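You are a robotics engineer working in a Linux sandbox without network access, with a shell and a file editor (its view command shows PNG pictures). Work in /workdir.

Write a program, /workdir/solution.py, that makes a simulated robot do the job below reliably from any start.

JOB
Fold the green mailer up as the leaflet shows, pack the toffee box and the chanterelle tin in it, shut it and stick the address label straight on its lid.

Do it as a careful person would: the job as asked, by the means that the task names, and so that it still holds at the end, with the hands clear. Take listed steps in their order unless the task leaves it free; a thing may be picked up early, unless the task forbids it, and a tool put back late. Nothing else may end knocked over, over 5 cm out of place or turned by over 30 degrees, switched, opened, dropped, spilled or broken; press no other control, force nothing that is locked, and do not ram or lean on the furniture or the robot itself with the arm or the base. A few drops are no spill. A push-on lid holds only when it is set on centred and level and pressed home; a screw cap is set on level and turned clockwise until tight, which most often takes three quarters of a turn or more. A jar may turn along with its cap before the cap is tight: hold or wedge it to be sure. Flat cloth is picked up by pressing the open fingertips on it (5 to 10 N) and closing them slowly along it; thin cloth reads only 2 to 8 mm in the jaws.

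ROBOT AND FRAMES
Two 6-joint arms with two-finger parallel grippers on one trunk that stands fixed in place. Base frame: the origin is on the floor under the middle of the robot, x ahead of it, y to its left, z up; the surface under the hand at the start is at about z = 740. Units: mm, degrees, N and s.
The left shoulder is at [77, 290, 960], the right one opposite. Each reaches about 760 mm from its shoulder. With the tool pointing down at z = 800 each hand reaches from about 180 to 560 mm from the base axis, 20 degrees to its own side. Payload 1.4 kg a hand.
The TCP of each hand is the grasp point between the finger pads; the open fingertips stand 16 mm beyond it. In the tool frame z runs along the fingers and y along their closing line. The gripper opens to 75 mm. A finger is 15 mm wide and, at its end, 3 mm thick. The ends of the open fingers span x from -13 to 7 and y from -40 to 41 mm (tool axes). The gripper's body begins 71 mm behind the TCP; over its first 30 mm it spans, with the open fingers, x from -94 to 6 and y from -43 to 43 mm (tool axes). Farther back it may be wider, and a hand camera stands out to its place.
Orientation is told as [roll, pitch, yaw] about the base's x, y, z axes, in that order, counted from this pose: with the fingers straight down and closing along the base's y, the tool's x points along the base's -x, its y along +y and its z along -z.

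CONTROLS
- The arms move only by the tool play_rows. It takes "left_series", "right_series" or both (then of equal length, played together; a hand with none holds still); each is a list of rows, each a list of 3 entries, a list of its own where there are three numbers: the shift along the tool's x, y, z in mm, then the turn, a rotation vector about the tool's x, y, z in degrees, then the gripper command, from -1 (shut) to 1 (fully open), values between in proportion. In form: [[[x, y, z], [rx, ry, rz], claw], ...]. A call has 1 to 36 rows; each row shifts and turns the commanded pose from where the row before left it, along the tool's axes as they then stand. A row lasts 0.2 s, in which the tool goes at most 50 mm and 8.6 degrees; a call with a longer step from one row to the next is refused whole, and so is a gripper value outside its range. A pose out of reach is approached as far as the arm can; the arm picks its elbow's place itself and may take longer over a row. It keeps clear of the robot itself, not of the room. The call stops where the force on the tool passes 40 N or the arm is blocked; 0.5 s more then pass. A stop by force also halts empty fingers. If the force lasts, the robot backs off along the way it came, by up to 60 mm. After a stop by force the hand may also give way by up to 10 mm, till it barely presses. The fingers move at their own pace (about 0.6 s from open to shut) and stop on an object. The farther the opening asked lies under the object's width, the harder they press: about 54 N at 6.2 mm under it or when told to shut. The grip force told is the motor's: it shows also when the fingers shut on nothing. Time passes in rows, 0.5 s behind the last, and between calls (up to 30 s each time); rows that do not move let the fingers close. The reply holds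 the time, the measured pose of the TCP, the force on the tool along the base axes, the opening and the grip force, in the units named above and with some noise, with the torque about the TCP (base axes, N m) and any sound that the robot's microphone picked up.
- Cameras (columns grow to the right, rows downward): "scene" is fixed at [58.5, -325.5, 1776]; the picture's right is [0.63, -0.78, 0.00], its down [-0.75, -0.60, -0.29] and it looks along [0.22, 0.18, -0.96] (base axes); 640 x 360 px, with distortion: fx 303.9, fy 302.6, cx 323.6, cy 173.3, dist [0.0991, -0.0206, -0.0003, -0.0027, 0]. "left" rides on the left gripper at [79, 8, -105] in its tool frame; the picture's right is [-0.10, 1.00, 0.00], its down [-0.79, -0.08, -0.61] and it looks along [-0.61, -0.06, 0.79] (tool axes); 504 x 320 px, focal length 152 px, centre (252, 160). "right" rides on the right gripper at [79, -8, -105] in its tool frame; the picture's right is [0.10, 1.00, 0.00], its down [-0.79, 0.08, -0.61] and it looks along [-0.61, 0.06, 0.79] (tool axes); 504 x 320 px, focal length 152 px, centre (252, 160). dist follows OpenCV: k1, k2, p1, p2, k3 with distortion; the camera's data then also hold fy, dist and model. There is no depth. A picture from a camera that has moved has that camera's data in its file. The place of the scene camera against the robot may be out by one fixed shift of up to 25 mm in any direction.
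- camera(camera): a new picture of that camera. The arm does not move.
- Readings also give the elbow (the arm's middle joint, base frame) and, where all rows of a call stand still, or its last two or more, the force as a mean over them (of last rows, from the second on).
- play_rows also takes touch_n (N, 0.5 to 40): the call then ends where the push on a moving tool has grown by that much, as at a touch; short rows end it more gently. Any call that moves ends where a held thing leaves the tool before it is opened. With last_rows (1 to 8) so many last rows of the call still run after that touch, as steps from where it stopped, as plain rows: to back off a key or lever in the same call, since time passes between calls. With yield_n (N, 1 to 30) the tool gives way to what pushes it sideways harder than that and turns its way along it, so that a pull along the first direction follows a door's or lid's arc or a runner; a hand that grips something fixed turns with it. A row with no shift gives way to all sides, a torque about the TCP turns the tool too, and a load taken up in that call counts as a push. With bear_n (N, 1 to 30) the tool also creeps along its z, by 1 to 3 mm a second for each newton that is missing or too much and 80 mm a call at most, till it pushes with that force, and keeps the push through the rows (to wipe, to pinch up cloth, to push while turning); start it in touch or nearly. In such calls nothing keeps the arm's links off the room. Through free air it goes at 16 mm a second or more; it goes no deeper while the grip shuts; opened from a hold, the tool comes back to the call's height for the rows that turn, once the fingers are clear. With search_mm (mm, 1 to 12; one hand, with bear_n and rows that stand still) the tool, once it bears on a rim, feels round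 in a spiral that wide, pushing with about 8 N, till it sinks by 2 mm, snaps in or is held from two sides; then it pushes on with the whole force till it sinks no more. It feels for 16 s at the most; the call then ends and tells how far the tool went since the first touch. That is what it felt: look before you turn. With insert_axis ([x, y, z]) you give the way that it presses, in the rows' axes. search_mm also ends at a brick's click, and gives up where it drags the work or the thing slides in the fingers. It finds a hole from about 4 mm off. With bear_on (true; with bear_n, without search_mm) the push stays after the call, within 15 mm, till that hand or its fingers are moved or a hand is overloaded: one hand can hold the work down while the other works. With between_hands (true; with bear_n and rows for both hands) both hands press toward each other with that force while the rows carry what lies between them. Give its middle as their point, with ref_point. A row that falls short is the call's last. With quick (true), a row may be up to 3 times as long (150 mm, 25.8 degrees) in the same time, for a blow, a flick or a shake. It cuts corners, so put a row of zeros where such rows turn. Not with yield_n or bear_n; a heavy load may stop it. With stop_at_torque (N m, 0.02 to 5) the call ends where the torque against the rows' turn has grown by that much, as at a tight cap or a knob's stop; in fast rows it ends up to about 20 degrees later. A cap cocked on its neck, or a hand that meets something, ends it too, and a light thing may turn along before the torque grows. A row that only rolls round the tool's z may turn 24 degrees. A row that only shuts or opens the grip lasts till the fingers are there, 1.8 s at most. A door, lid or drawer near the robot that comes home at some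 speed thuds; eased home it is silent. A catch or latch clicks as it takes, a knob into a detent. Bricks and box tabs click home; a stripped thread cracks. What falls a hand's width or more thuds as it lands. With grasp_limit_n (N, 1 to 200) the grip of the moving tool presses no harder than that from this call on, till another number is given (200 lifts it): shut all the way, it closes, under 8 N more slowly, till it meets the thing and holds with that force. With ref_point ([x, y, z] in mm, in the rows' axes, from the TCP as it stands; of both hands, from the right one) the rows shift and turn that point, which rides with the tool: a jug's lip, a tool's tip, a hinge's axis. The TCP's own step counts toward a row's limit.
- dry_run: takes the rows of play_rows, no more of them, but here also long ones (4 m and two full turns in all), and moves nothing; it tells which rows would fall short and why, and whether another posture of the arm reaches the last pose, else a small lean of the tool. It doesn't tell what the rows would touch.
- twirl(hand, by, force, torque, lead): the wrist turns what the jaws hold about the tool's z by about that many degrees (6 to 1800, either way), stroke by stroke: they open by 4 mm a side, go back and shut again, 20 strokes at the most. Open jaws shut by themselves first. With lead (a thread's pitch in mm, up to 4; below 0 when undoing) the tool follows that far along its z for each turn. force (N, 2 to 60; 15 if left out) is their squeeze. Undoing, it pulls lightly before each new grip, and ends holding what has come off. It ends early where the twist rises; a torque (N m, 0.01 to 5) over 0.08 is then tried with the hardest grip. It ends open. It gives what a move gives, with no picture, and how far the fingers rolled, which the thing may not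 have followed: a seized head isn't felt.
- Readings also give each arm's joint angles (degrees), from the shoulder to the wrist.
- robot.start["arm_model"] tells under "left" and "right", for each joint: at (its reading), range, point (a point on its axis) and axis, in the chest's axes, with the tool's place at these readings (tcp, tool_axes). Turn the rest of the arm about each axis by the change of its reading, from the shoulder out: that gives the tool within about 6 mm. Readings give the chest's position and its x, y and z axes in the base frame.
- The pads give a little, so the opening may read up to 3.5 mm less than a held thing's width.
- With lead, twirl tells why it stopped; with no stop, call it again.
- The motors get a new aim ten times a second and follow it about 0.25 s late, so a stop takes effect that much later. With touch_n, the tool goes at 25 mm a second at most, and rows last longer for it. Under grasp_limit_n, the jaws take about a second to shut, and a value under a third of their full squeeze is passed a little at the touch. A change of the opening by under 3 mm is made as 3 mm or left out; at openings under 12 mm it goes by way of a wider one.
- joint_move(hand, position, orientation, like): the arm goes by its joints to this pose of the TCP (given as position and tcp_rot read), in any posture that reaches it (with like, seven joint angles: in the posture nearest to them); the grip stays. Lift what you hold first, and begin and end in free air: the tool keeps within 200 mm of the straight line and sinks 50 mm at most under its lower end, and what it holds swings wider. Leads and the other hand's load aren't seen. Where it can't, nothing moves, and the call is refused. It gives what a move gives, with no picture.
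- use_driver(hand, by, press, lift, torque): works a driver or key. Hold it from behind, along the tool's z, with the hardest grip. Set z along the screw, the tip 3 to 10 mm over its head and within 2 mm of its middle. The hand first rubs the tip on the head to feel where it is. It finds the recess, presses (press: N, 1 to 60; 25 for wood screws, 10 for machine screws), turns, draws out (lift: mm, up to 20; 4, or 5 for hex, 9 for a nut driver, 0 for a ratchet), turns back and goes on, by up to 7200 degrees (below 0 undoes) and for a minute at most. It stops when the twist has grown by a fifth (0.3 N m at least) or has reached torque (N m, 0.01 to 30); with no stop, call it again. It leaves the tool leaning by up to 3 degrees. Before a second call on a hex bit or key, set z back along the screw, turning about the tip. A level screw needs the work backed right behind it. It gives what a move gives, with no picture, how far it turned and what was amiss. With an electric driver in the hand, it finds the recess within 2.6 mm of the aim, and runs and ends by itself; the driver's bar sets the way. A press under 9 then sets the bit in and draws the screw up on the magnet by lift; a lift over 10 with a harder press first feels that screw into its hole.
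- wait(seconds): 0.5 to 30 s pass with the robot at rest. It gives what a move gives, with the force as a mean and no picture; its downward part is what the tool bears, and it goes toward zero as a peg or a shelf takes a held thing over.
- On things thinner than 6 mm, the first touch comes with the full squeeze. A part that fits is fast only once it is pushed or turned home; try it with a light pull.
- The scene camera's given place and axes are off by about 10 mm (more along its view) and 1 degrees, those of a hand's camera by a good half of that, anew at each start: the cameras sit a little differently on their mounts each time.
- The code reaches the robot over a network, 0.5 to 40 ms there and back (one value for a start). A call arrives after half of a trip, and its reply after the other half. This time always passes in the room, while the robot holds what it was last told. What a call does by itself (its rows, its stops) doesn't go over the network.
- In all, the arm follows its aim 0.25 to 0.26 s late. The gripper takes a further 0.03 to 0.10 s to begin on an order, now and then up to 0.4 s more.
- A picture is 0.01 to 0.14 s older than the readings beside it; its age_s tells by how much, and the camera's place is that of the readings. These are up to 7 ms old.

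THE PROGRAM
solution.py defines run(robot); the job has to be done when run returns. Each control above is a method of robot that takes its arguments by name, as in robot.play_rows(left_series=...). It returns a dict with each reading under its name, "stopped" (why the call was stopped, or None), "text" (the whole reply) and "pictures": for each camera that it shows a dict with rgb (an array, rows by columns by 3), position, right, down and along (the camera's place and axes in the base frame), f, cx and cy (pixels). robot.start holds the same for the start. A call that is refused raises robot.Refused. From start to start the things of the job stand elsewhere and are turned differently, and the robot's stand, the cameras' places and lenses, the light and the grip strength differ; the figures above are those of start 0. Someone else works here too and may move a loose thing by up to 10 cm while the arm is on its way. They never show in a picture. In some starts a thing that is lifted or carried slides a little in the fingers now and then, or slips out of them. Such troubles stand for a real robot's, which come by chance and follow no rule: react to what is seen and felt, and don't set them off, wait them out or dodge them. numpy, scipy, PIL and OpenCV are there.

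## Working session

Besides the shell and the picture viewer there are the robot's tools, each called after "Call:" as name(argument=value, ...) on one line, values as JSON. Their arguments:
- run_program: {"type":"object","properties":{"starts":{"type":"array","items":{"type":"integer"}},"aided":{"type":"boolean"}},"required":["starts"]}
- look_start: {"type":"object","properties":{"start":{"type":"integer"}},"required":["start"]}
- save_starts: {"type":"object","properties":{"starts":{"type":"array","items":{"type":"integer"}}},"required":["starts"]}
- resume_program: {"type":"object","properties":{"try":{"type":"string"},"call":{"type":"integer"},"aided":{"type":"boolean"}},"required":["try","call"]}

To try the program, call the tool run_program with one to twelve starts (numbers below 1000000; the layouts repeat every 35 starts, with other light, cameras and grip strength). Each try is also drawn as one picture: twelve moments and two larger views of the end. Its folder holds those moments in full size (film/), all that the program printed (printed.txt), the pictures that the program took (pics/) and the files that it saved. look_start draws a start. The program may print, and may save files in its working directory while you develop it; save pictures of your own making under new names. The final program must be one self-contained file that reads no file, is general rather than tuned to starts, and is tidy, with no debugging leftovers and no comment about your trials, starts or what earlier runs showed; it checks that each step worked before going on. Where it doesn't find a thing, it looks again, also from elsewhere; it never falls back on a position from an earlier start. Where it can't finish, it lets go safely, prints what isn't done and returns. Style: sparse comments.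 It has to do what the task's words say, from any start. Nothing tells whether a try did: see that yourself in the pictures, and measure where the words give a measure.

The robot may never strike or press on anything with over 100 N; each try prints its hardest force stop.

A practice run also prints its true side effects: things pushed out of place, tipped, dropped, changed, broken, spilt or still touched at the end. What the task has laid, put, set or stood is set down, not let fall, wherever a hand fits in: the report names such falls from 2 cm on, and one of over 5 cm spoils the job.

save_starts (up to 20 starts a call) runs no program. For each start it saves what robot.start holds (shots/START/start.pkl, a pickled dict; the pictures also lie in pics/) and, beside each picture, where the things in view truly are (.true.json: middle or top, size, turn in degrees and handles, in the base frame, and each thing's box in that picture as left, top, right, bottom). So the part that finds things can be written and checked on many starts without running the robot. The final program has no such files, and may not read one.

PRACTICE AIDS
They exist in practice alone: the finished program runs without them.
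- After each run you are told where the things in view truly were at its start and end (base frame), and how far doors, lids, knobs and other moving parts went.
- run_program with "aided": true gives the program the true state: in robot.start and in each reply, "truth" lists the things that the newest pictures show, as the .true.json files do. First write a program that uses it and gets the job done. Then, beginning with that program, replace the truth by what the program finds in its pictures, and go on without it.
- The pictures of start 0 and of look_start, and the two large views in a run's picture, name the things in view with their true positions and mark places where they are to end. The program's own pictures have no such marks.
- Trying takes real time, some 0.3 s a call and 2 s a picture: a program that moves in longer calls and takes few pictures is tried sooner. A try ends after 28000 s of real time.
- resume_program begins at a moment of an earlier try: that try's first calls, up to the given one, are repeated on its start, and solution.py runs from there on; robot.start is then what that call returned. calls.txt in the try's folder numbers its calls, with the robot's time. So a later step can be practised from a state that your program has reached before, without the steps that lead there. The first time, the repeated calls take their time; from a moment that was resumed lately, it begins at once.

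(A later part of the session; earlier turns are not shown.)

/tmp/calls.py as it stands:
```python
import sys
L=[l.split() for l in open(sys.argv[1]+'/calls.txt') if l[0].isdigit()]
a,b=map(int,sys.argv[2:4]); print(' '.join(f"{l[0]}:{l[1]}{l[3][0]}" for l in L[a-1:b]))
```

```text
truly, at the start (base frame, mm): green mailer middle [401.0, 155.0, 741.0], turned -105.0 degrees; toffee box middle [585.0, 331.0, 749.0], turned -172.0 degrees; green mailer inside top [405.0, 154.0, 743.0], turned -105.0 degrees; chanterelle tin middle [565.0, 503.0, 749.0], turned -173.0 degrees; address label middle [538.0, -251.0, 815.0], turned -90.0 degrees; green mailer right front ear middle [288.0, 66.0, 741.0], turned to -0.0 degrees (shut 90.0, open 0.0); green mailer right wall top middle [360.0, 3.0, 741.0], turned to 0.0 degrees (shut 90.0, open 0.0); green mailer right inner wall middle [351.0, -30.0, 741.0], turned to 0.0 degrees (shut 90.0, open 0.0); green mailer right outer wall middle [368.0, 35.0, 741.0], turned to -0.0 degrees (shut 90.0, open 0.0); green mailer front wall middle [317.0, 178.0, 741.0], turned to 0.0 degrees (shut 90.0, open 0.0); green mailer right back ear middle [454.0, 22.0, 741.0], turned to 0.0 degrees (shut 90.0, open 0.0); green mailer left front ear middle [348.0, 288.0, 741.0], turned to -0.0 degrees (shut 90.0, open 0.0); green mailer left outer wall middle [433.0, 275.0, 741.0], turned to -0.0 degrees (shut 90.0, open 0.0); green mailer left wall top middle [442.0, 307.0, 741.0], turned to 0.0 degrees (shut 90.0, open 0.0); green mailer back wall middle [485.0, 132.0, 741.0], turned to -0.0 degrees (shut 90.0, open 0.0); green mailer left inner wall middle [451.0, 340.0, 741.0], turned to 0.0 degrees (shut 90.0, open 0.0)
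truly, at the end (base frame, mm): address label middle [378.0, -73.0, 803.0], turned -89.0 degrees; green mailer right wall top middle [382.0, -144.0, 803.0], turned to 89.5 degrees (shut 90.0, open 0.0); green mailer left wall top middle [378.0, 37.0, 803.0], turned to 88.6 degrees (shut 90.0, open 0.0); green mailer right outer wall middle [382.0, -147.0, 772.0], turned to 89.5 degrees (shut 90.0, open 0.0); green mailer left outer wall middle [378.0, 40.0, 772.0], turned to 89.5 degrees (shut 90.0, open 0.0); green mailer right inner wall middle [382.0, -140.0, 773.0], turned to 89.8 degrees (shut 90.0, open 0.0); green mailer left inner wall middle [378.0, 33.0, 773.0], turned to 90.7 degrees (shut 90.0, open 0.0); green mailer lid middle [381.0, -53.0, 800.0], turned to 91.5 degrees (shut 90.0, open 0.0); green mailer front wall middle [323.0, -55.0, 772.0], turned to 89.5 degrees (shut 90.0, open 0.0); label feeder middle [564.0, -251.0, 777.0], turned -90.0 degrees
truly, parts that move: green mailer right front ear turns from 90 (shut) to 0 (open) degrees: -0 at the start, -9.4 to 137.9 on the way, 89.5 at the end; green mailer right wall top turns from 90 (shut) to 0 (open) degrees: 0 at the start, 0 to 90.2 on the way, 89.5 at the end; green mailer right inner wall turns from 90 (shut) to 0 (open) degrees: 0 at the start, 0 to 106.3 on the way, 89.8 at the end; green mailer right outer wall turns from 90 (shut) to 0 (open) degrees: -0 at the start, -0.1 to 90.4 on the way, 89.5 at the end; green mailer front wall turns from 90 (shut) to 0 (open) degrees: 0 at the start, 0 to 139.4 on the way, 89.5 at the end; green mailer right back ear turns from 90 (shut) to 0 (open) degrees: 0 at the start, -75.5 to 131.7 on the way, 89.5 at the end; green mailer left front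 ear turns from 90 (shut) to 0 (open) degrees: -0 at the start, -9.4 to 137.6 on the way, 89.5 at the end; green mailer left outer wall turns from 90 (shut) to 0 (open) degrees: -0 at the start, -0.1 to 90.4 on the way, 89.5 at the end
Done.

start 278: the program ran to its end; ended at 604 s after 311 calls; force stops 5, the hardest at 41 N; side effects: none; picture: runs/115_start278/film.png
truly, at the start (base frame, mm): green mailer middle [416.0, -94.0, 741.0], turned -79.0 degrees; toffee box middle [608.0, 235.0, 749.0], turned 98.0 degrees; green mailer inside top [420.0, -93.0, 743.0], turned -79.0 degrees; chanterelle tin middle [373.0, 217.0, 749.0], turned 54.0 degrees; address label middle [550.0, -446.0, 815.0], turned -69.0 degrees; green mailer front wall middle [331.0, -111.0, 741.0], turned to 0.0 degrees (shut 90.0, open 0.0); green mailer right front ear middle [354.0, -223.0, 741.0], turned to -0.0 degrees (shut 90.0, open 0.0); green mailer left front ear middle [309.0, 2.0, 741.0], turned to -0.0 degrees (shut 90.0, open 0.0); green mailer right outer wall middle [440.0, -215.0, 741.0], turned to -0.0 degrees (shut 90.0, open 0.0); green mailer right wall top middle [447.0, -249.0, 741.0], turned to 0.0 degrees (shut 90.0, open 0.0); green mailer left outer wall middle [392.0, 28.0, 741.0], turned to -0.0 degrees (shut 90.0, open 0.0); green mailer right inner wall middle [453.0, -281.0, 741.0], turned to 0.0 degrees (shut 90.0, open 0.0); green mailer back wall middle [501.0, -77.0, 741.0], turned to -0.0 degrees (shut 90.0, open 0.0); green mailer left wall top middle [385.0, 61.0, 741.0], turned to 0.0 degrees (shut 90.0, open 0.0); green mailer right back ear middle [522.0, -190.0, 741.0], turned to 0.0 degrees (shut 90.0, open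 0.0); green mailer left inner wall middle [379.0, 94.0, 741.0], turned to 0.0 degrees (shut 90.0, open 0.0)
truly, at the end (base frame, mm): green mailer middle [381.0, -147.0, 741.0], turned 12.0 degrees; toffee box middle [608.0, 235.0, 749.0], turned 98.0 degrees; green mailer inside top [380.0, -143.0, 743.0], turned 12.0 degrees; address label middle [550.0, -446.0, 815.0], turned -69.0 degrees; green mailer tuck flap middle [366.0, -74.0, 893.0], turned to -51.6 degrees (shut 90.0, open 0.0); green mailer lid middle [364.0, -62.0, 819.0], turned to 88.2 degrees (shut 90.0, open 0.0); green mailer left lid wing middle [261.0, -81.0, 821.0], turned to -8.1 degrees (shut 90.0, open 0.0); green mailer left front ear middle [283.0, -240.0, 768.0], turned to -12.6 degrees (shut 90.0, open 0.0); green mailer right lid wing middle [465.0, -39.0, 821.0], turned to -8.1 degrees (shut 90.0, open 0.0); green mailer back wall middle [364.0, -65.0, 756.0], turned to 27.4 degrees (shut 90.0, open 0.0); green mailer front wall middle [394.0, -212.0, 770.0], turned to 72.2 degrees (shut 90.0, open 0.0); green mailer left back ear middle [252.0, -90.0, 755.0], turned to 0.3 degrees (shut 90.0, open 0.0); green mailer right back ear middle [477.0, -44.0, 755.0], turned to 0.3 degrees (shut 90.0, open 0.0); green mailer left outer wall middle [259.0, -172.0, 742.0], turned to 0.2 degrees (shut 90.0, open 0.0); green mailer left wall top middle [226.0, -179.0, 742.0], turned to -0.2 degrees (shut 90.0, open 0.0); green mailer left inner wall middle [194.0, -186.0, 742.0], turned to -0.1 degrees (shut 90.0, open 0.0)
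truly, parts that move: green mailer front wall turns from 90 (shut) to 0 (open) degrees: 0 at the start, 0 to 146.9 on the way, 72.2 at the end; green mailer right front ear turns from 90 (shut) to 0 (open) degrees: -0 at the start, -27.9 to 0.2 on the way, -12.6 at the end; green mailer left front ear turns from 90 (shut) to 0 (open) degrees: -0 at the start, -27.9 to -0 on the way, -12.6 at the end; green mailer right outer wall turns from 90 (shut) to 0 (open) degrees: -0 at the start, -0.1 to 0.1 on the way, 0 at the end; green mailer right wall top turns from 90 (shut) to 0 (open) degrees: 0 at the start, 0 to 1 on the way, 0.9 at the end; green mailer left outer wall turns from 90 (shut) to 0 (open) degrees: -0 at the start, -0.1 to 0.3 on the way, 0.2 at the end; green mailer right inner wall turns from 90 (shut) to 0 (open) degrees: 0 at the start, 0 to 0.1 on the way, 0.1 at the end; green mailer back wall turns from 90 (shut) to 0 (open) degrees: -0 at the start, -0.1 to 60.1 on the way, 27.4 at the end
Setback: the blank could not be moved.
Setback: the blank could not be moved.
Setback: the right hand was stopped.
Setback: the left hand was stopped.
Setback: the mailer is not to be seen as it should be.
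Setback: the left hand was stopped.
Setback: the mailer is not to be seen as it should be.
Setback: the mailer is not to be seen as it should be.
Not done: raise the back wall; fold the right ears in; fold the left ears in; fold the left side wall; fold the right side wall; pack the toffee box; pack the chanterelle tin; fold the lid's flaps; shut the lid; stick the label on; rub the label down.

start 279: the program ran to its end; ended at 833 s after 386 calls; force stops 0; side effects: none; picture: runs/115_start279/film.png
truly, at the start (base frame, mm): green mailer middle [423.0, 106.0, 741.0], turned -74.0 degrees; toffee box middle [672.0, 307.0, 749.0], turned -172.0 degrees; green mailer inside top [427.0, 107.0, 743.0], turned -74.0 degrees; chanterelle tin middle [517.0, 452.0, 749.0], turned -31.0 degrees; address label middle [597.0, -203.0, 815.0], turned -117.0 degrees; green mailer right front ear middle [373.0, -28.0, 741.0], turned to -0.0 degrees (shut 90.0, open 0.0); green mailer left front ear middle [308.0, 192.0, 741.0], turned to -0.0 degrees (shut 90.0, open 0.0); green mailer left inner wall middle [369.0, 289.0, 741.0], turned to 0.0 degrees (shut 90.0, open 0.0); green mailer left wall top middle [379.0, 258.0, 741.0], turned to 0.0 degrees (shut 90.0, open 0.0); green mailer front wall middle [340.0, 82.0, 741.0], turned to 0.0 degrees (shut 90.0, open 0.0); green mailer left outer wall middle [388.0, 225.0, 741.0], turned to -0.0 degrees (shut 90.0, open 0.0); green mailer right outer wall middle [458.0, -13.0, 741.0], turned to -0.0 degrees (shut 90.0, open 0.0); green mailer right wall top middle [468.0, -45.0, 741.0], turned to 0.0 degrees (shut 90.0, open 0.0); green mailer left back ear middle [473.0, 241.0, 741.0], turned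 to 0.0 degrees (shut 90.0, open 0.0); green mailer right inner wall middle [477.0, -77.0, 741.0], turned to 0.0 degrees (shut 90.0, open 0.0); green mailer back wall middle [507.0, 131.0, 741.0], turned to -0.0 degrees (shut 90.0, open 0.0)
truly, at the end (base frame, mm): address label middle [390.0, -49.0, 802.0], turned -88.0 degrees; green mailer left wall top middle [392.0, 57.0, 803.0], turned to 87.7 degrees (shut 90.0, open 0.0); green mailer right wall top middle [398.0, -123.0, 803.0], turned to 89.4 degrees (shut 90.0, open 0.0); green mailer left outer wall middle [392.0, 60.0, 772.0], turned to 89.5 degrees (shut 90.0, open 0.0); green mailer left inner wall middle [392.0, 53.0, 773.0], turned to 91.6 degrees (shut 90.0, open 0.0); green mailer right outer wall middle [398.0, -127.0, 772.0], turned to 89.5 degrees (shut 90.0, open 0.0); green mailer right inner wall middle [397.0, -120.0, 773.0], turned to 90.0 degrees (shut 90.0, open 0.0); green mailer lid middle [395.0, -33.0, 800.0], turned to 91.5 degrees (shut 90.0, open 0.0); green mailer front wall middle [338.0, -35.0, 772.0], turned to 89.5 degrees (shut 90.0, open 0.0); flower wreath middle [510.0, -423.0, 818.0], turned -90.0 degrees; label feeder middle [620.0, -214.0, 777.0], turned -117.0 degrees; peg dancer middle [420.0, -560.0, 766.0], turned -97.0 degrees; peg dancer middle [480.0, -620.0, 766.0], turned -66.0 degrees
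truly, parts that move: green mailer right front ear turns from 90 (shut) to 0 (open) degrees: -0 at the start, -12.4 to 136.5 on the way, 89.5 at the end; green mailer left front ear turns from 90 (shut) to 0 (open) degrees: -0 at the start, -12.4 to 135.8 on the way, 89.5 at the end; green mailer left inner wall turns from 90 (shut) to 0 (open) degrees: 0 at the start, 0 to 109.5 on the way, 91.6 at the end; green mailer left wall top turns from 90 (shut) to 0 (open) degrees: 0 at the start, -0.1 to 90.7 on the way, 87.7 at the end; green mailer front wall turns from 90 (shut) to 0 (open) degrees: 0 at the start, 0 to 140.9 on the way, 89.5 at the end; green mailer left outer wall turns from 90 (shut) to 0 (open) degrees: -0 at the start, -0.4 to 90.4 on the way, 89.5 at the end; green mailer right outer wall turns from 90 (shut) to 0 (open) degrees: -0 at the start, -0 to 90.4 on the way, 89.5 at the end; green mailer right wall top turns from 90 (shut) to 0 (open) degrees: 0 at the start, 0 to 90 on the way, 89.4 at the end
Done.
```

```bash
cd /workdir && cat runs/115_start273/printed.txt && python3 /tmp/calls.py runs/115_start273 335 447 | cut -c1-220 | head -130
```

```text
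Setback: the label is not on the lid.
Setback: the left hand did not get to its place.
Setback: the left hand did not get to its place.
Setback: the left hand did not get to its place.
Setback: the left hand did not get to its place.
Setback: the left hand did not get to its place.
Not done: rub the label down.
335:700.1p 336:702.3p 337:702.3c 338:702.3c 339:706.1p 340:706.1c 341:706.2c 342:711.1p 343:713.2p 344:713.2c 345:714.5p 346:720.8p 347:722.3w 348:726.6p 349:726.6c 350:729.1p 351:729.1c 352:732.1p 353:737.2p 354:743.9p 
```

View /workdir/runs/115_start273/film.png

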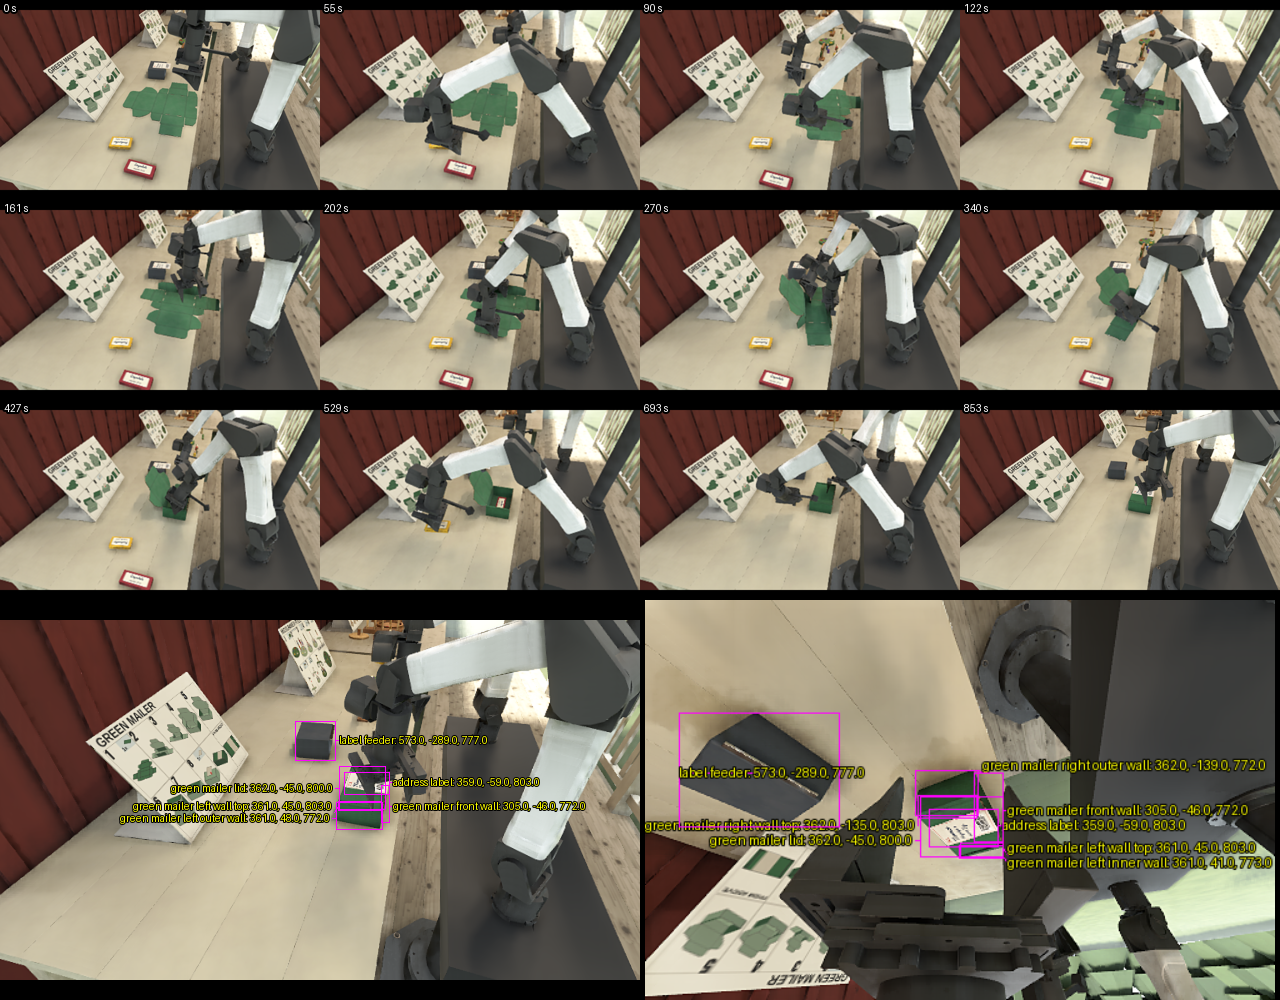

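View /workdir/runs/115_start278/film.png

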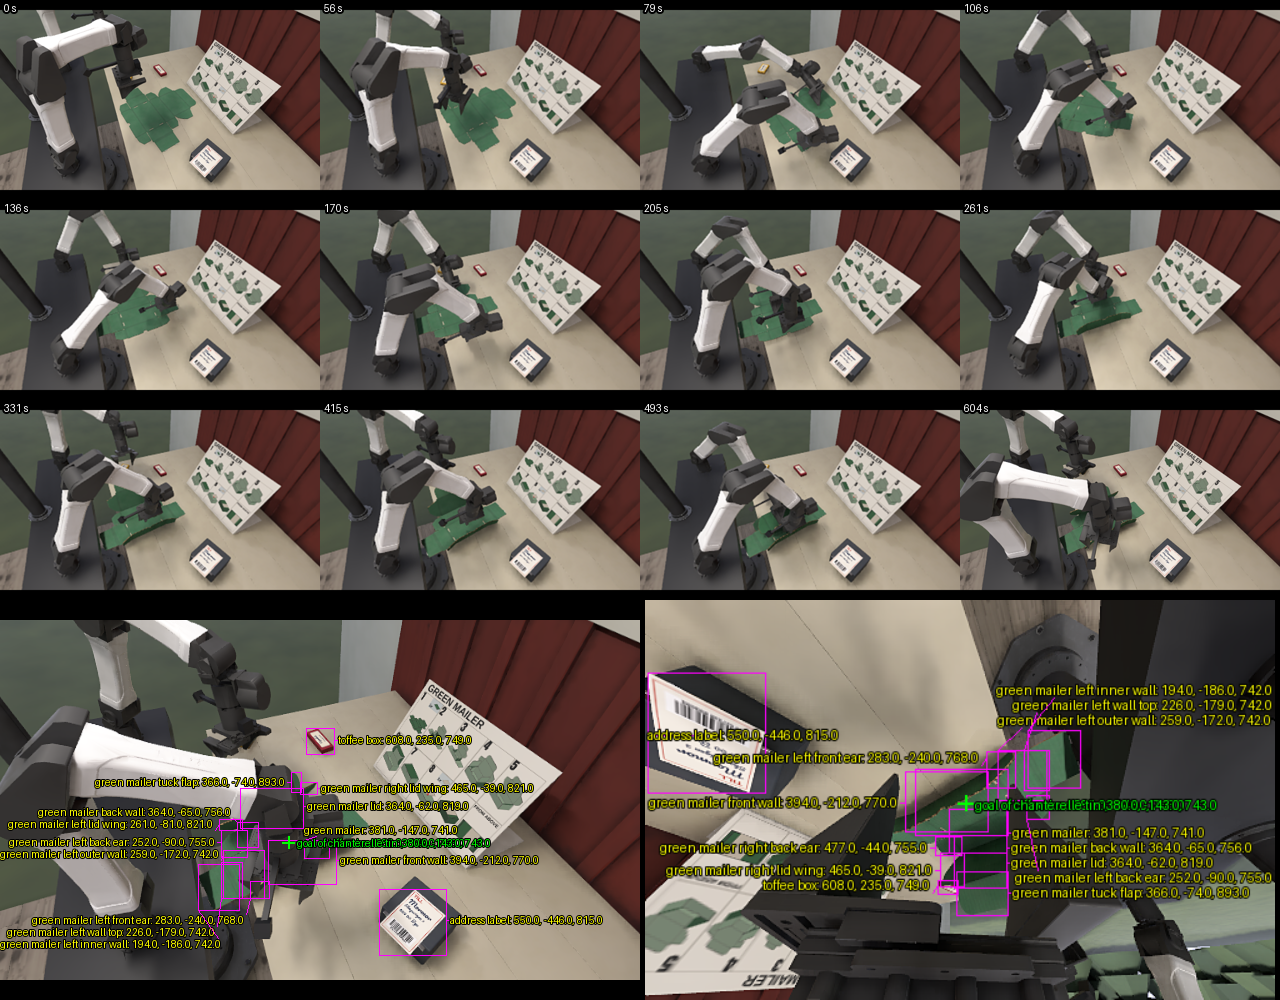

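```bash
cd /workdir && cat src/f_job.py
```

```text
# ----------------------------------------------------------------- the job

ATTEMPTS = 5
HAND = {LEFT: "left", RIGHT: "right"}
ONE_PLY, TWO_PLY, WING_PLY = (0.8, 6), (5, 14), 2.6
SPOTS = lifted(grid(np.arange(180, 620, 15), np.arange(60, 780, 15)), TABLE)
LOOKOUTS = lifted(grid((280, 420, 560), (140, 290, 440, 590)), TABLE)


def expect(condition, trouble):
    if not condition:
        raise Setback(trouble)


class Job(Bench):
    crease_depth = 162
    feeder_shift = np.zeros(3)
    laying = None  # the stroke by which the label has been brought to the lid

    def steps(self):
        return [("find the mailer, the goods and the label", self.survey),
                ("make room for folding", self.make_room),
                ("raise the front wall", self.raise_front),
                ("raise the back wall", self.raise_back),
                ("fold the right ears in", lambda: self.fold_ears(RIGHT)),
                ("fold the left ears in", lambda: self.fold_ears(LEFT)),
                ("fold the left side wall", lambda: self.fold_side(LEFT)),
                ("fold the right side wall", lambda: self.fold_side(RIGHT)),
                *((f"pack the {name}", lambda name=name: self.pack(name)) for name in GOODS),
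                ("fold the lid's flaps", self.fold_flaps),
                ("shut the lid", self.shut),
                ("stick the label on", self.stick_label),
                ("rub the label down", self.rub_label)]

    def attempt(self, step):
        for again in range(ATTEMPTS):
            try:
                if again and self.site:
                    self.withdraw()
                    self.locate()
                step()
                return True
            except (Setback, ValueError, self.hands.robot.Refused) as trouble:
                print(f"Setback: {trouble}.")
        return False

    def survey(self):
        views = self.tour(SURVEY)
        mailer = calibrate(self.hands.arms, views, find_card(views, {}))
        expect(mailer, "the flat mailer was not found")
        label = find_label(views[1:8:2]) or find_label(views[1::2])
        expect(label, "the label was not found")
        self.mailer, self.label, self.site = mailer, label, Site(self.arms, label, table_edges(views), mailer)
        self.places, place = {}, None
        for name, stage in STAGES.items():
            self.places[name] = place = self.site.choose(stage, place)
        self.places["nudging"] = self.site.choose(NUDGING, self.places["front wall"])
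        for name in GOODS:
            self.goods[name] = find_good(views, name) or self.seek(name, LOOKOUTS.mean(0))

    # The goods

    def seek(self, name, around):
        """Looks for one of the goods with the left hand's camera, if need be all over that side of the table."""
        found = find_good([View(self.hands, self.arms[LEFT])], name)
        for spot in [around - 40 * X, *LOOKOUTS[np.argsort(norm(LOOKOUTS - around))]]:
            if not found:
                self.fly(LEFT, self.above(spot, 170))
                found = find_good([View(self.hands, self.arms[LEFT])], name)
        expect(found, f"the {name} is not to be seen")
        return found

    def see_good(self, name):
        """Finds one of the goods anew; False if it did not lie where it was expected."""
        expected = self.goods[name].origin
        self.goods[name] = self.seek(name, expected)
        return norm(self.goods[name].origin - expected) < 20

    def above(self, point, height, down=0):
        return self.arms[LEFT].eased(BASE.put([pose((*point[:2], height), force=(0, 0, -down))]))[0]

    def grasp(self, name, spot=None):
        """The frame and tilt to take one of the goods by, here or at another spot; None if it is out of reach."""
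        arm, box, options = self.arms[LEFT], Frame.on_table(*self.places["packing"]), []
        around = np.vstack([good_points(*good) for good in self.goods.items() if good[0] != name] + [BASE.origin])
        lying = self.goods[name] if spot is None else Frame(spot, self.goods[name].R)
        for frame in (lying.sub(deg=deg) for deg in (90, -90)):
            for tilt in range(-10, 41, 5):
                poses = frame.put(pick_up(tilt, OPEN).poses)
                margin = min(arm.margin(poses + box.put(lay_in(tilt, 3, OPEN).poses)),
                             self.site.room(gripper_points(poses)), *(clearance(p, around) for p in poses))
                options.append((min(margin, 12) - abs(tilt - 15) / 20, frame, tilt))
        score, *best = max(options, key=lambda option: option[0])
        return best if score > 3 else None

    def parking(self, name, points):
        """How bad the best spot is that one of the goods can be slid to, clear of these points; and that spot."""
        here, spots, busy = self.goods[name].origin, SPOTS[:, :2], cKDTree(points[:, :2])
        others = [good_points(*good) for good in self.goods.items() if good[0] != name]
        in_way = cKDTree(np.vstack(others + [card_points(self.mailer, self.folds)])[:, :2])
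        ways = here[:2] + (spots - here[:2]) * np.linspace(0, 1, 12)[:, None, None]
        passing = in_way.query(ways)[0]
        reach = norm(spots - self.arms[LEFT].base[:2])
        lack = [100 - busy.query(spots)[0], 5 * (60 - self.site.inland(spots)), 90 - passing[-1],
                (min(60, passing[0, 0]) - passing.min(0)) / 2, reach - 420, 250 - reach]
        cost = 10 * np.maximum(lack, 0).sum(0) + norm(spots - here[:2])
        best = next((i for i in np.argsort(cost)[:40] if self.grasp(name, SPOTS[i])), cost.argmin())
        return cost[best], SPOTS[best]

    def feel_top(self, point, height):
        """Sets the fingertip straight down on something of about this height; gives the height it met."""
        arm = self.arms[LEFT]
        self.hands.go(arm, [self.above(point, height + 15)])
        for _ in range(3):
            top = self.above(point, height)
            self.hands.go(arm, [shifted(top, -Z * (4 + 4 * arm.give(top, -Z)))], 8)
            height = arm.now.p[2] - TABLE
            if arm.now.p[2] > arm.goal.p[2] + 3:
                break
        return height

    def slide(self, name, spot):
        arm, height = self.arms[LEFT], GOODS[name][2]
        self.make_way(RIGHT, gripper_points([self.above(p, height) for p in (self.goods[name].origin, spot)]))
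        self.fly(LEFT, self.above(self.goods[name].origin, 95))
        if self.see_good(name):
            way = np.linspace(self.goods[name].origin, spot, 8)
            heights = np.linspace(self.feel_top(way[0], height), height, 8)
            self.hands.go(arm, [self.above(p, z, 12) for p, z in zip(way, heights)], 12)
            self.hands.go(arm, [self.above(spot, height, 5), self.above(spot, height), self.above(spot, height + 10),
                                self.above(spot, 110)])
            self.goods[name] = Frame(spot, self.goods[name].R)
            self.see_good(name)

    def arrange(self, points, wanted=None):
        """Slides the goods clear of these points, and the wanted one to where it can be taken."""
        def distance(name, points):
            return cKDTree(points[:, :2]).query(good_points(name, self.goods[name])[:, :2])[0].min()

        for _ in range(6):
            moves = [(*self.parking(name, points), name) for name in self.goods
                     if distance(name, points) < 28 or name == wanted and not self.grasp(name)]
            if not moves:
                return
            _, spot, name = min(moves, key=lambda move: move[0])
            way = np.linspace(self.goods[name].origin, spot, 20)
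            for other in set(self.goods) - {name}:
                if distance(other, way) < min(50, distance(other, way[:1]) - 5):
                    name, spot = other, self.parking(other, np.vstack([points, way]))[1]
            if norm(spot - self.goods[name].origin) < 20:
                return
            self.slide(name, spot)

    def make_room(self):
        route = self.site.route(self.mailer.place, self.places["nudging"], {})
        points = [placed(card_points(LOCAL, {}), route).reshape(-1, 3)]
        for name in list(STAGES)[:6]:
            cloud = self.site.cloud(stage_moves(STAGES[name]), STAGES[name].folds)
            points.append(placed(cloud[cloud[:, 2] < 35], self.places[name][None])[0])
        self.arrange(thinned(np.vstack(points)))

    def grip_good(self, pick, frame):
        self.play(pick, pick.hover, pick.enter, frame=frame)
        self.hands.grip(self.arms[LEFT], 0, grasp_limit_n=20)
        self.hands.wait(1)

    def take_good(self, name):
        """Grips one of the goods and lifts it; gives the hand's tilt."""
        arm, width = self.arms[LEFT], GOODS[name][1]
        for _ in range(4):
            if not self.grasp(name):
                self.arrange(card_points(self.mailer, self.folds), name)
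            expect(self.grasp(name), f"the {name} is out of reach")
            frame, tilt = self.grasp(name)
            hover = frame.put(pick_up(tilt, OPEN).hover)
            self.make_way(RIGHT, gripper_points(hover))
            self.fly(LEFT, hover[0])
            if self.see_good(name) and self.grasp(name) and abs(wrap(self.grasp(name)[0].heading - frame.heading)) < 25:
                break
        else:
            raise Setback(f"the {name} does not stay in place")
        frame, pick = self.grasp(name)[0], pick_up(tilt, OPEN)
        self.grip_good(pick, frame)
        expect(abs(arm.gap - width + 1.5) < 5, f"the jaws missed the {name}")
        self.loads[LEFT] = frame.put(pick.leave + pick.work + pick.enter[::-1] + pick.hover)
        self.handled.add(name)
        self.play(pick, pick.leave, frame=frame)
        return tilt

    def look_in(self, name):
        """A view into the box; whether one of the goods shows inside it, and whether on its left wall."""
        def area(ys, z):
            spots = self.mailer.world(block(np.arange(-48, 49, 4), ys, [z]))
            return 16 * view.sample(coloured(view, name), view.pixels(spots), 0).sum()

        length, width, _ = GOODS[name]
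        self.fly(LEFT, self.mailer.put([pose((-5, 20, 100), 0, 15, 90, width + 10)])[0])
        view = View(self.hands, self.arms[LEFT])
        return view, area(np.arange(-80, 81, 4), 30) > 0.12 * length * width, area((90, 94), 68) > 60

    def set_down(self, lay):
        self.play(lay, lay.work)
        self.loads.pop(LEFT, None)
        self.hands.grip(self.arms[LEFT], lay.leave[0].gap, grasp_limit_n=200)
        self.play(lay, lay.leave)

    def resettle(self, name, height):
        """Puts right one of the goods that has slipped out over the box; False if it is not there."""
        view, inside, leaning = self.look_in(name)
        if leaning:
            self.perform(TIP_IN, 1)
            view, inside, _ = self.look_in(name)
        lying = inside and find_good([view], name, height)
        if lying and abs(sin(lying.heading - self.mailer.heading)) > cos(30):
            gap = GOODS[name][1] + 12
            self.grip_good(pick_up(15, gap), lying.sub(deg=90 * np.sign(wrap(self.mailer.heading - lying.heading))))
            self.set_down(lay_in(15, height, gap))
        return inside

    def pack(self, name):
        arm, width = self.arms[LEFT], GOODS[name][1]
        height = 3 + sum(size[2] for other, size in GOODS.items() if other not in self.goods)

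        def check_grip():
            if arm.gap < width - 8:
                del self.loads[LEFT]
                raise Setback(f"the {name} slipped out")

        if LEFT in self.holds or not self.stands_well("packing"):
            self.take_to("packing", TWO_PLY)
            self.release(LEFT)
        if not (name in self.handled and self.resettle(name, height)):
            lay = lay_in(self.take_good(name), height, width + 10)
            check_grip()
            self.approach(lay)
            check_grip()
            self.play(lay, lay.hover, lay.enter)
            check_grip()
            self.play(lay, lay.work[:1])
            check_grip()
            self.set_down(lay)
        _, inside, leaning = self.look_in(name)
        expect(inside and not leaning, f"the {name} does not lie in the box")
        del self.goods[name]

    # The mailer

    def rating(self, stage, place):
        return self.site.rate(stage_moves(stage._replace(carrier=None)), stage.folds, place[None])[0]

    def stands_well(self, stage):
        here, planned = self.mailer.place, self.places[stage]
        return near(here, planned, 25, 8) and self.rating(STAGES[stage], here) > min(31, self.rating(STAGES[stage], planned) - 5)

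    def take_to(self, stage, thickness):
        carrier = STAGES[stage].carrier
        self.release(-carrier.side)
        self.hold(carrier, thickness)
        self.folds["front"] = 90
        self.carry(carrier.side, self.places[stage])

    def lift_flap(self, stroke):
        """Feels for the table beside a flap, then nudges it till the fingertip stays on its edge all the way up."""
        arm, offset = self.arms[stroke.side], 0
        for _ in range(4):
            self.approach(stroke)
            self.play(stroke, stroke.hover, stroke.enter, frame=self.mailer.sub(offset * Z))
            offset = np.clip(arm.now.p[2] - TABLE + 0.5, -12, 5)
            self.play(stroke, stroke.work, frame=self.mailer.sub(offset * Z))
            if abs(self.mailer.local(arm.now.p)[0]) > abs(stroke.work[-1].p[0]) - 7:
                self.hands.wait(3)
                return self.play(stroke, stroke.leave)
            self.play(stroke, stroke.hover)
        raise Setback("the flap does not come up from the table")

    def raise_front(self):
        if self.folds.get("front", 0) > 75:
            return
        if self.folds.get("front", 0) < 15:
            self.drag(self.places["nudging"])
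            self.hold(FRONT_HOLD)
            self.lift_flap(FRONT_NUDGE)
            self.folds["front"] = 8
        if not near(self.places["nudging"], self.places["front wall"], 8, 3):
            self.release(LEFT)
            self.drag(self.places["front wall"])
        self.hold(FRONT_HOLD)
        self.worked = ["front"]
        self.perform(FRONT_RAISE, 8)
        self.folds["front"] = WALLS_UP["front"]
        self.release(LEFT)
        self.stand_by(LEFT)
        self.locate()
        expect(self.folds["front"] > 75, "the front wall did not stay up")

    def raise_back(self):
        if not self.stands_well("back wall") and self.arms[LEFT].margin(self.mailer.put(LEFT_PINCH.poses)) > 2:
            self.take_to("back wall", ONE_PLY)
            self.release(LEFT)
        self.worked = ["back", "lid", "left back ear", "right back ear"]
        if self.folds.get("back", 0) < 25:
            self.hold(TUCK_HOLD)
            self.lift_flap(TUCK_NUDGE)
            self.folds["tuck"] = 8
        self.hold(BACK_HOLD)
        self.approach(BACK_RAISE)
        self.play(BACK_RAISE, BACK_RAISE.poses)
        self.folds = {**WALLS_UP, "front": self.folds["front"]}
        crease = crease_back(self.crease_depth)
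        self.drive(crease, 10)
        self.hands.wait(10)
        self.play(crease, crease.leave)
        self.release(RIGHT)
        self.stand_by(RIGHT)
        self.locate()
        self.crease_depth += np.clip(1.5 * (92 - self.folds["back"]), 0, 10) * (self.folds["back"] > 70)
        expect(self.folds["back"] > 86, "the back wall did not stay upright")

    def fold_ears(self, side):
        self.take_to("right ears" if side == RIGHT else "left side", ONE_PLY)
        self.press_ears(side, 60)

    def press_ears(self, side, below):
        """Folds in those ears of one side that stand at less than this angle."""
        for end, name in ((1, f"{HAND[side]} back ear"), (-1, f"{HAND[side]} front ear")):
            for least in below, 60, 60:
                if self.folds[name] < least:
                    self.worked = [name]
                    self.perform(fold_ear(side, end, min(self.folds[name], WALLS_UP[name])), 6, self.arms[-side])
                    self.folds[name] = EARS_IN[name]
                    self.locate()
            expect(self.folds[name] > 60, f"the {name} did not stay in")

    def roll_side(self, side):
        """Rolls a side wall in and leaves it pinched."""
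        arm, holder = self.arms[side], self.arms[-side]
        under, roll = slip_under(side), roll_wall(side)
        if side in self.rolled and self.folds.get(f"{HAND[side]} outer", 0) < 25:  # an ear may be blocking the wall
            self.press_ears(side, 180)
        if self.folds["back"] < 88 and side == LEFT:
            self.perform(level_ear(self.folds["back"]), 2)
            self.folds["back"] = TRAY["back"]
        self.approach(under)
        held, grip, edge = holder.goal, self.mailer.origin - holder.now.p, self.mailer.world((0, -side * HALF_WIDTH, 0))

        def hold(p):
            self.hands.go(holder, [p], 5)
            self.mailer = Frame.on_table(*(holder.now.p + grip)[:2], self.mailer.heading)

        tip = turn(self.mailer.R[:, 0], 5 if side == LEFT else -8)
        hold(Pose(edge + tip @ (held.p - edge), tip @ held.R, 0, 2 * Z))
        self.play(under, under.hover, under.enter)
        hold(held)
        self.hands.heard = ""
        self.rolled.add(side)
        self.play(roll, roll.enter)
        self.worked = [f"{HAND[side]} outer"]
        if not self.hands.go(arm, self.mailer.put(roll.work), 2):  # the tabs' snap can stop the hands
            self.play(roll, roll.work[-1:])
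        self.holds[side] = roll
        self.hands.wait(1)
        for height in 11, 22:
            if arm.gap > TWO_PLY[1]:
                self.hands.go(arm, self.mailer.put([astride(height, 32, 0, 42), astride(height, 0, 0, 42)], side), 3)
                self.hands.wait(1)
        hold(held)
        expect(TWO_PLY[0] < arm.gap < TWO_PLY[1], "the side wall did not roll in")
        self.folds.update({name: TRAY[name] for name in TRAY if name.startswith((HAND[side], "front", "back"))})

    def fold_side(self, side):
        self.take_to(f"{HAND[side]} side", ONE_PLY if side == LEFT else TWO_PLY)
        if f"{HAND[side]} inner" in self.folds:
            self.hold(pinch_side(side), TWO_PLY)
        else:
            self.roll_side(side)
        for gap, push in (9.2, 14), (9.7, 16), (8.7, 18), (9.2, 20):
            if "click" not in self.hands.heard:
                self.seat_tabs(side, gap, push)
        self.release(side)
        expect("click" in self.hands.heard, "the wall's tabs did not click home")

    def seat_tabs(self, side, gap, push):
        """The jaws, barely pinching, keep the tabs over their slots while the palm presses them in."""
        def go(step, *specs):
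            self.hands.go(self.arms[side], self.mailer.put([astride(*spec) for spec in specs], side), step)
            self.hands.wait(1)

        go(4, (20, 14))
        go(4, (20, gap))
        go(1.5, (9, gap, push))
        go(3, (9, 14, push), (20, 14))

    @property
    def lid_angle(self):
        return self.folds["back"] - 90 + self.folds["lid"]

    def crease_wing(self, side):
        """Folds a wing flat onto the lid and keeps hold of both."""
        stroke = fold_wing(side)
        for _ in range(3):
            self.release(side)
            self.approach(stroke)
            self.play(stroke, stroke.hover, stroke.enter)
            self.drive(stroke, 3, self.arms[-side])
            self.holds[side] = stroke
            if self.arms[side].gap > WING_PLY:
                self.folds[f"{HAND[side]} wing"] = 170
                return self.hands.wait(3)
        raise Setback(f"the {HAND[side]} wing did not fold")

    def fold_flaps(self):
        self.stand_by(LEFT)
        self.locate("lid")
        grab = grab_lid(max(self.lid_angle, -25))
        if self.arms[RIGHT].margin(self.mailer.put(grab.poses)) < 5:
            self.take_to("packing", TWO_PLY)
            self.release(LEFT)
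        self.worked = ["tuck", "left wing", "right wing"]
        self.hold(grab, ONE_PLY)
        self.folds["lid"] = LID_WORK
        self.carry(RIGHT, self.places["flaps"])
        if self.folds["tuck"] < 55:
            self.perform(fold_tuck(), 6)
            self.folds["tuck"] = 75
        for side in LEFT, RIGHT:
            self.crease_wing(side)
        self.release(RIGHT)
        self.folds["right wing"] = 100
        self.carry(LEFT, self.places["shutting"])
        self.release(LEFT)
        self.folds.update({"left wing": 100, "lid": -5})
        self.stand_by(LEFT)
        self.locate("lid")
        wings = min(self.folds["left wing"], self.folds["right wing"])
        expect(wings > 70 and self.folds["tuck"] > 50, "a flap did not stay folded")

    def place_box(self, stage):
        """Shoves the box to a better place for this stage, if it stands badly."""
        for _ in range(3):
            here = self.rating(stage, self.mailer.place)
            if here > 30:
                return
            place = self.site.choose(stage._replace(carrier=None), self.mailer.place)
            if self.rating(stage, place) < here + 8:
                return
            self.release(LEFT)
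            self.shove(place)

    def see_lid(self):
        self.locate("lid", "tuck")

    def shut(self):
        self.see_lid()
        self.place_box(STAGES["shutting"])
        press = press_lid()
        if self.lid_angle < 68:
            self.hold(BACKSTOP)
            self.approach(tuck_in(self.lid_angle, 70))
            tuck = tuck_in(self.lid_angle, 70)
            self.play(tuck, tuck.hover, tuck.enter)
            self.drive(tuck, 5)
        else:
            self.approach(press)
            self.play(press, press.hover, press.enter)
        self.play(press, press.work)
        self.release(LEFT)
        self.hands.wait(12)
        self.play(press, press.leave)
        self.folds = dict(SHUT)
        for side in self.arms:
            self.stand_by(side)
        self.see_lid()
        expect(self.lid_angle > 82 and self.folds["tuck"] > 75, "the lid did not stay shut")
        self.folds = dict(SHUT)

    # The label

    def see_label(self):
        """Finds the label anew with the right hand's camera."""
        found = find_label([View(self.hands, self.arms[RIGHT])])
        for spot in [] if found else BASE.put(SURVEY[1:5], RIGHT):
            self.fly(RIGHT, spot)
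            found = find_label([View(self.hands, self.arms[RIGHT])])
            if found:
                break
        expect(found, "the label is not to be seen on its feeder")
        stayed = near(found.place, self.label.place, 15, 8)
        self.label = self.site.label = found
        return stayed

    def peeling(self):
        """The pitch and yaw of the hand that best reach the label, and the room it then has to the robot's platform."""
        def rate(pitch, yaw):
            arm, poses = self.arms[RIGHT], self.label.put(peel(pitch, yaw).poses)
            points = gripper_points(map(arm.commanded, poses))
            margin = min(arm.margin(poses[:-1]), self.site.room(points, feeder=False), 10)
            return margin - abs(pitch - 25) / 10 - 5 * (pitch < 25) + yaw / 60, pitch, yaw, platform_room(points).min()
        return max(rate(pitch, yaw) for pitch in range(15, 46, 5) for yaw in (90, -90))[1:]

    def free_tab(self):
        """Eases the feeder away from the robot, a corner at a time, if the hand has no room at the tab."""
        arm = self.arms[RIGHT]
        for _ in range(8):
            if self.peeling()[2] > 0 or norm(self.feeder_shift) > 38:
                return
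            push = push_feeder(1 if self.label.heading > 0 else -1)
            self.fly(RIGHT, self.label.put(push.hover)[0])
            if self.see_label():
                self.fly(RIGHT, self.label.put(push.hover)[0])
                self.play(push, push.enter, frame=self.label)
                for p in push.work:
                    if self.label.local(arm.now.p)[0] < FEEDER_FRONT + 14:
                        self.play(push, [p], frame=self.label)
                self.play(push, push.leave, frame=self.label)
                before = self.label.origin
                self.see_label()
                self.feeder_shift = self.feeder_shift + self.label.origin - before

    def lead_label(self, stroke, poses):
        """A label that clings to a finger cannot be left behind, so after a stop the hand goes on with the next pose."""
        arm, holder = self.arms[RIGHT], self.arms[LEFT]
        if not self.hands.go(arm, poses, stroke.step):
            self.hands.go(holder, [holder.goal], 3)
            self.hands.go(arm, poses[np.argmin(norm([p.p - arm.now.p for p in poses[:-1]])) + 1:], stroke.step)

    def take_label(self):
        """Peels the label off its feeder while the left hand holds the box; gives the yaw of the grip."""
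        arm = self.arms[RIGHT]
        for _ in range(4):
            self.free_tab()
            pitch, yaw, _ = self.peeling()
            self.place_box(labelling(yaw))
            self.hold(BOX_HOLD)
            stroke = peel(pitch, yaw)
            self.fly(RIGHT, self.label.put(stroke.hover)[0])
            if self.see_label() and self.peeling()[2] > -2:
                break
        stroke = peel(min(pitch, self.peeling()[0]), yaw)
        self.fly(RIGHT, self.label.put(stroke.hover)[0])
        self.lead_label(stroke, self.label.put(stroke.enter + stroke.work))
        self.hands.wait(1)
        self.hands.go(arm, self.label.put(stroke.leave[:2]) + arm.eased(self.label.put(stroke.leave[2:])), 8)
        expect(View(self.hands, arm).whiteness(self.label) < 0.5, "the label stayed on its feeder")
        self.loads[RIGHT] = self.label.sub(-LABEL_PLACE).put(lay_label(yaw).poses)
        return yaw

    def labelled(self):
        self.stand_by(RIGHT)
        self.locate()
        return View(self.hands, self.arms[RIGHT]).whiteness(self.mailer.sub(LABEL_PLACE)) > 0.5

    def stick_label(self):
        arm = self.arms[RIGHT]
        if self.laying:
            if self.labelled():
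                return
            self.hands.grip(arm, 0)  # the label may have stayed on a finger
            self.hands.go(arm, [shifted(arm.goal, 40 * Z)])
            self.hold(BOX_HOLD)
        lay = self.laying or lay_label(self.take_label())
        expect(self.hands.travel({arm: self.mailer.put(lay.hover)}), "the label could not be carried over")
        self.look()
        self.play(lay, lay.hover, lay.enter)
        self.laying = lay
        self.loads.pop(RIGHT, None)
        for poses in lay.work, lay.leave:
            self.lead_label(lay, self.mailer.put(poses))
        expect(self.labelled(), "the label is not on the lid")

    def rub_label(self):
        self.release(LEFT)
        self.fly(LEFT, self.mailer.put(wipe(0).hover)[0])
        for stroke in wipe(0), wipe(-24), wipe(24):
            self.play(stroke, stroke.poses)
        self.stand_by(LEFT)
        self.see_lid()
        expect(self.lid_angle > 82, "the lid has come open")


def run(robot):
    job = Job(robot)
    steps = job.steps()
    while steps and job.attempt(steps[0][1]):
        steps.pop(0)
    if job.site:
        job.attempt(job.withdraw)
    print("Not done: " + "; ".join(what for what, _ in steps) + "." if steps else "Done.")
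```

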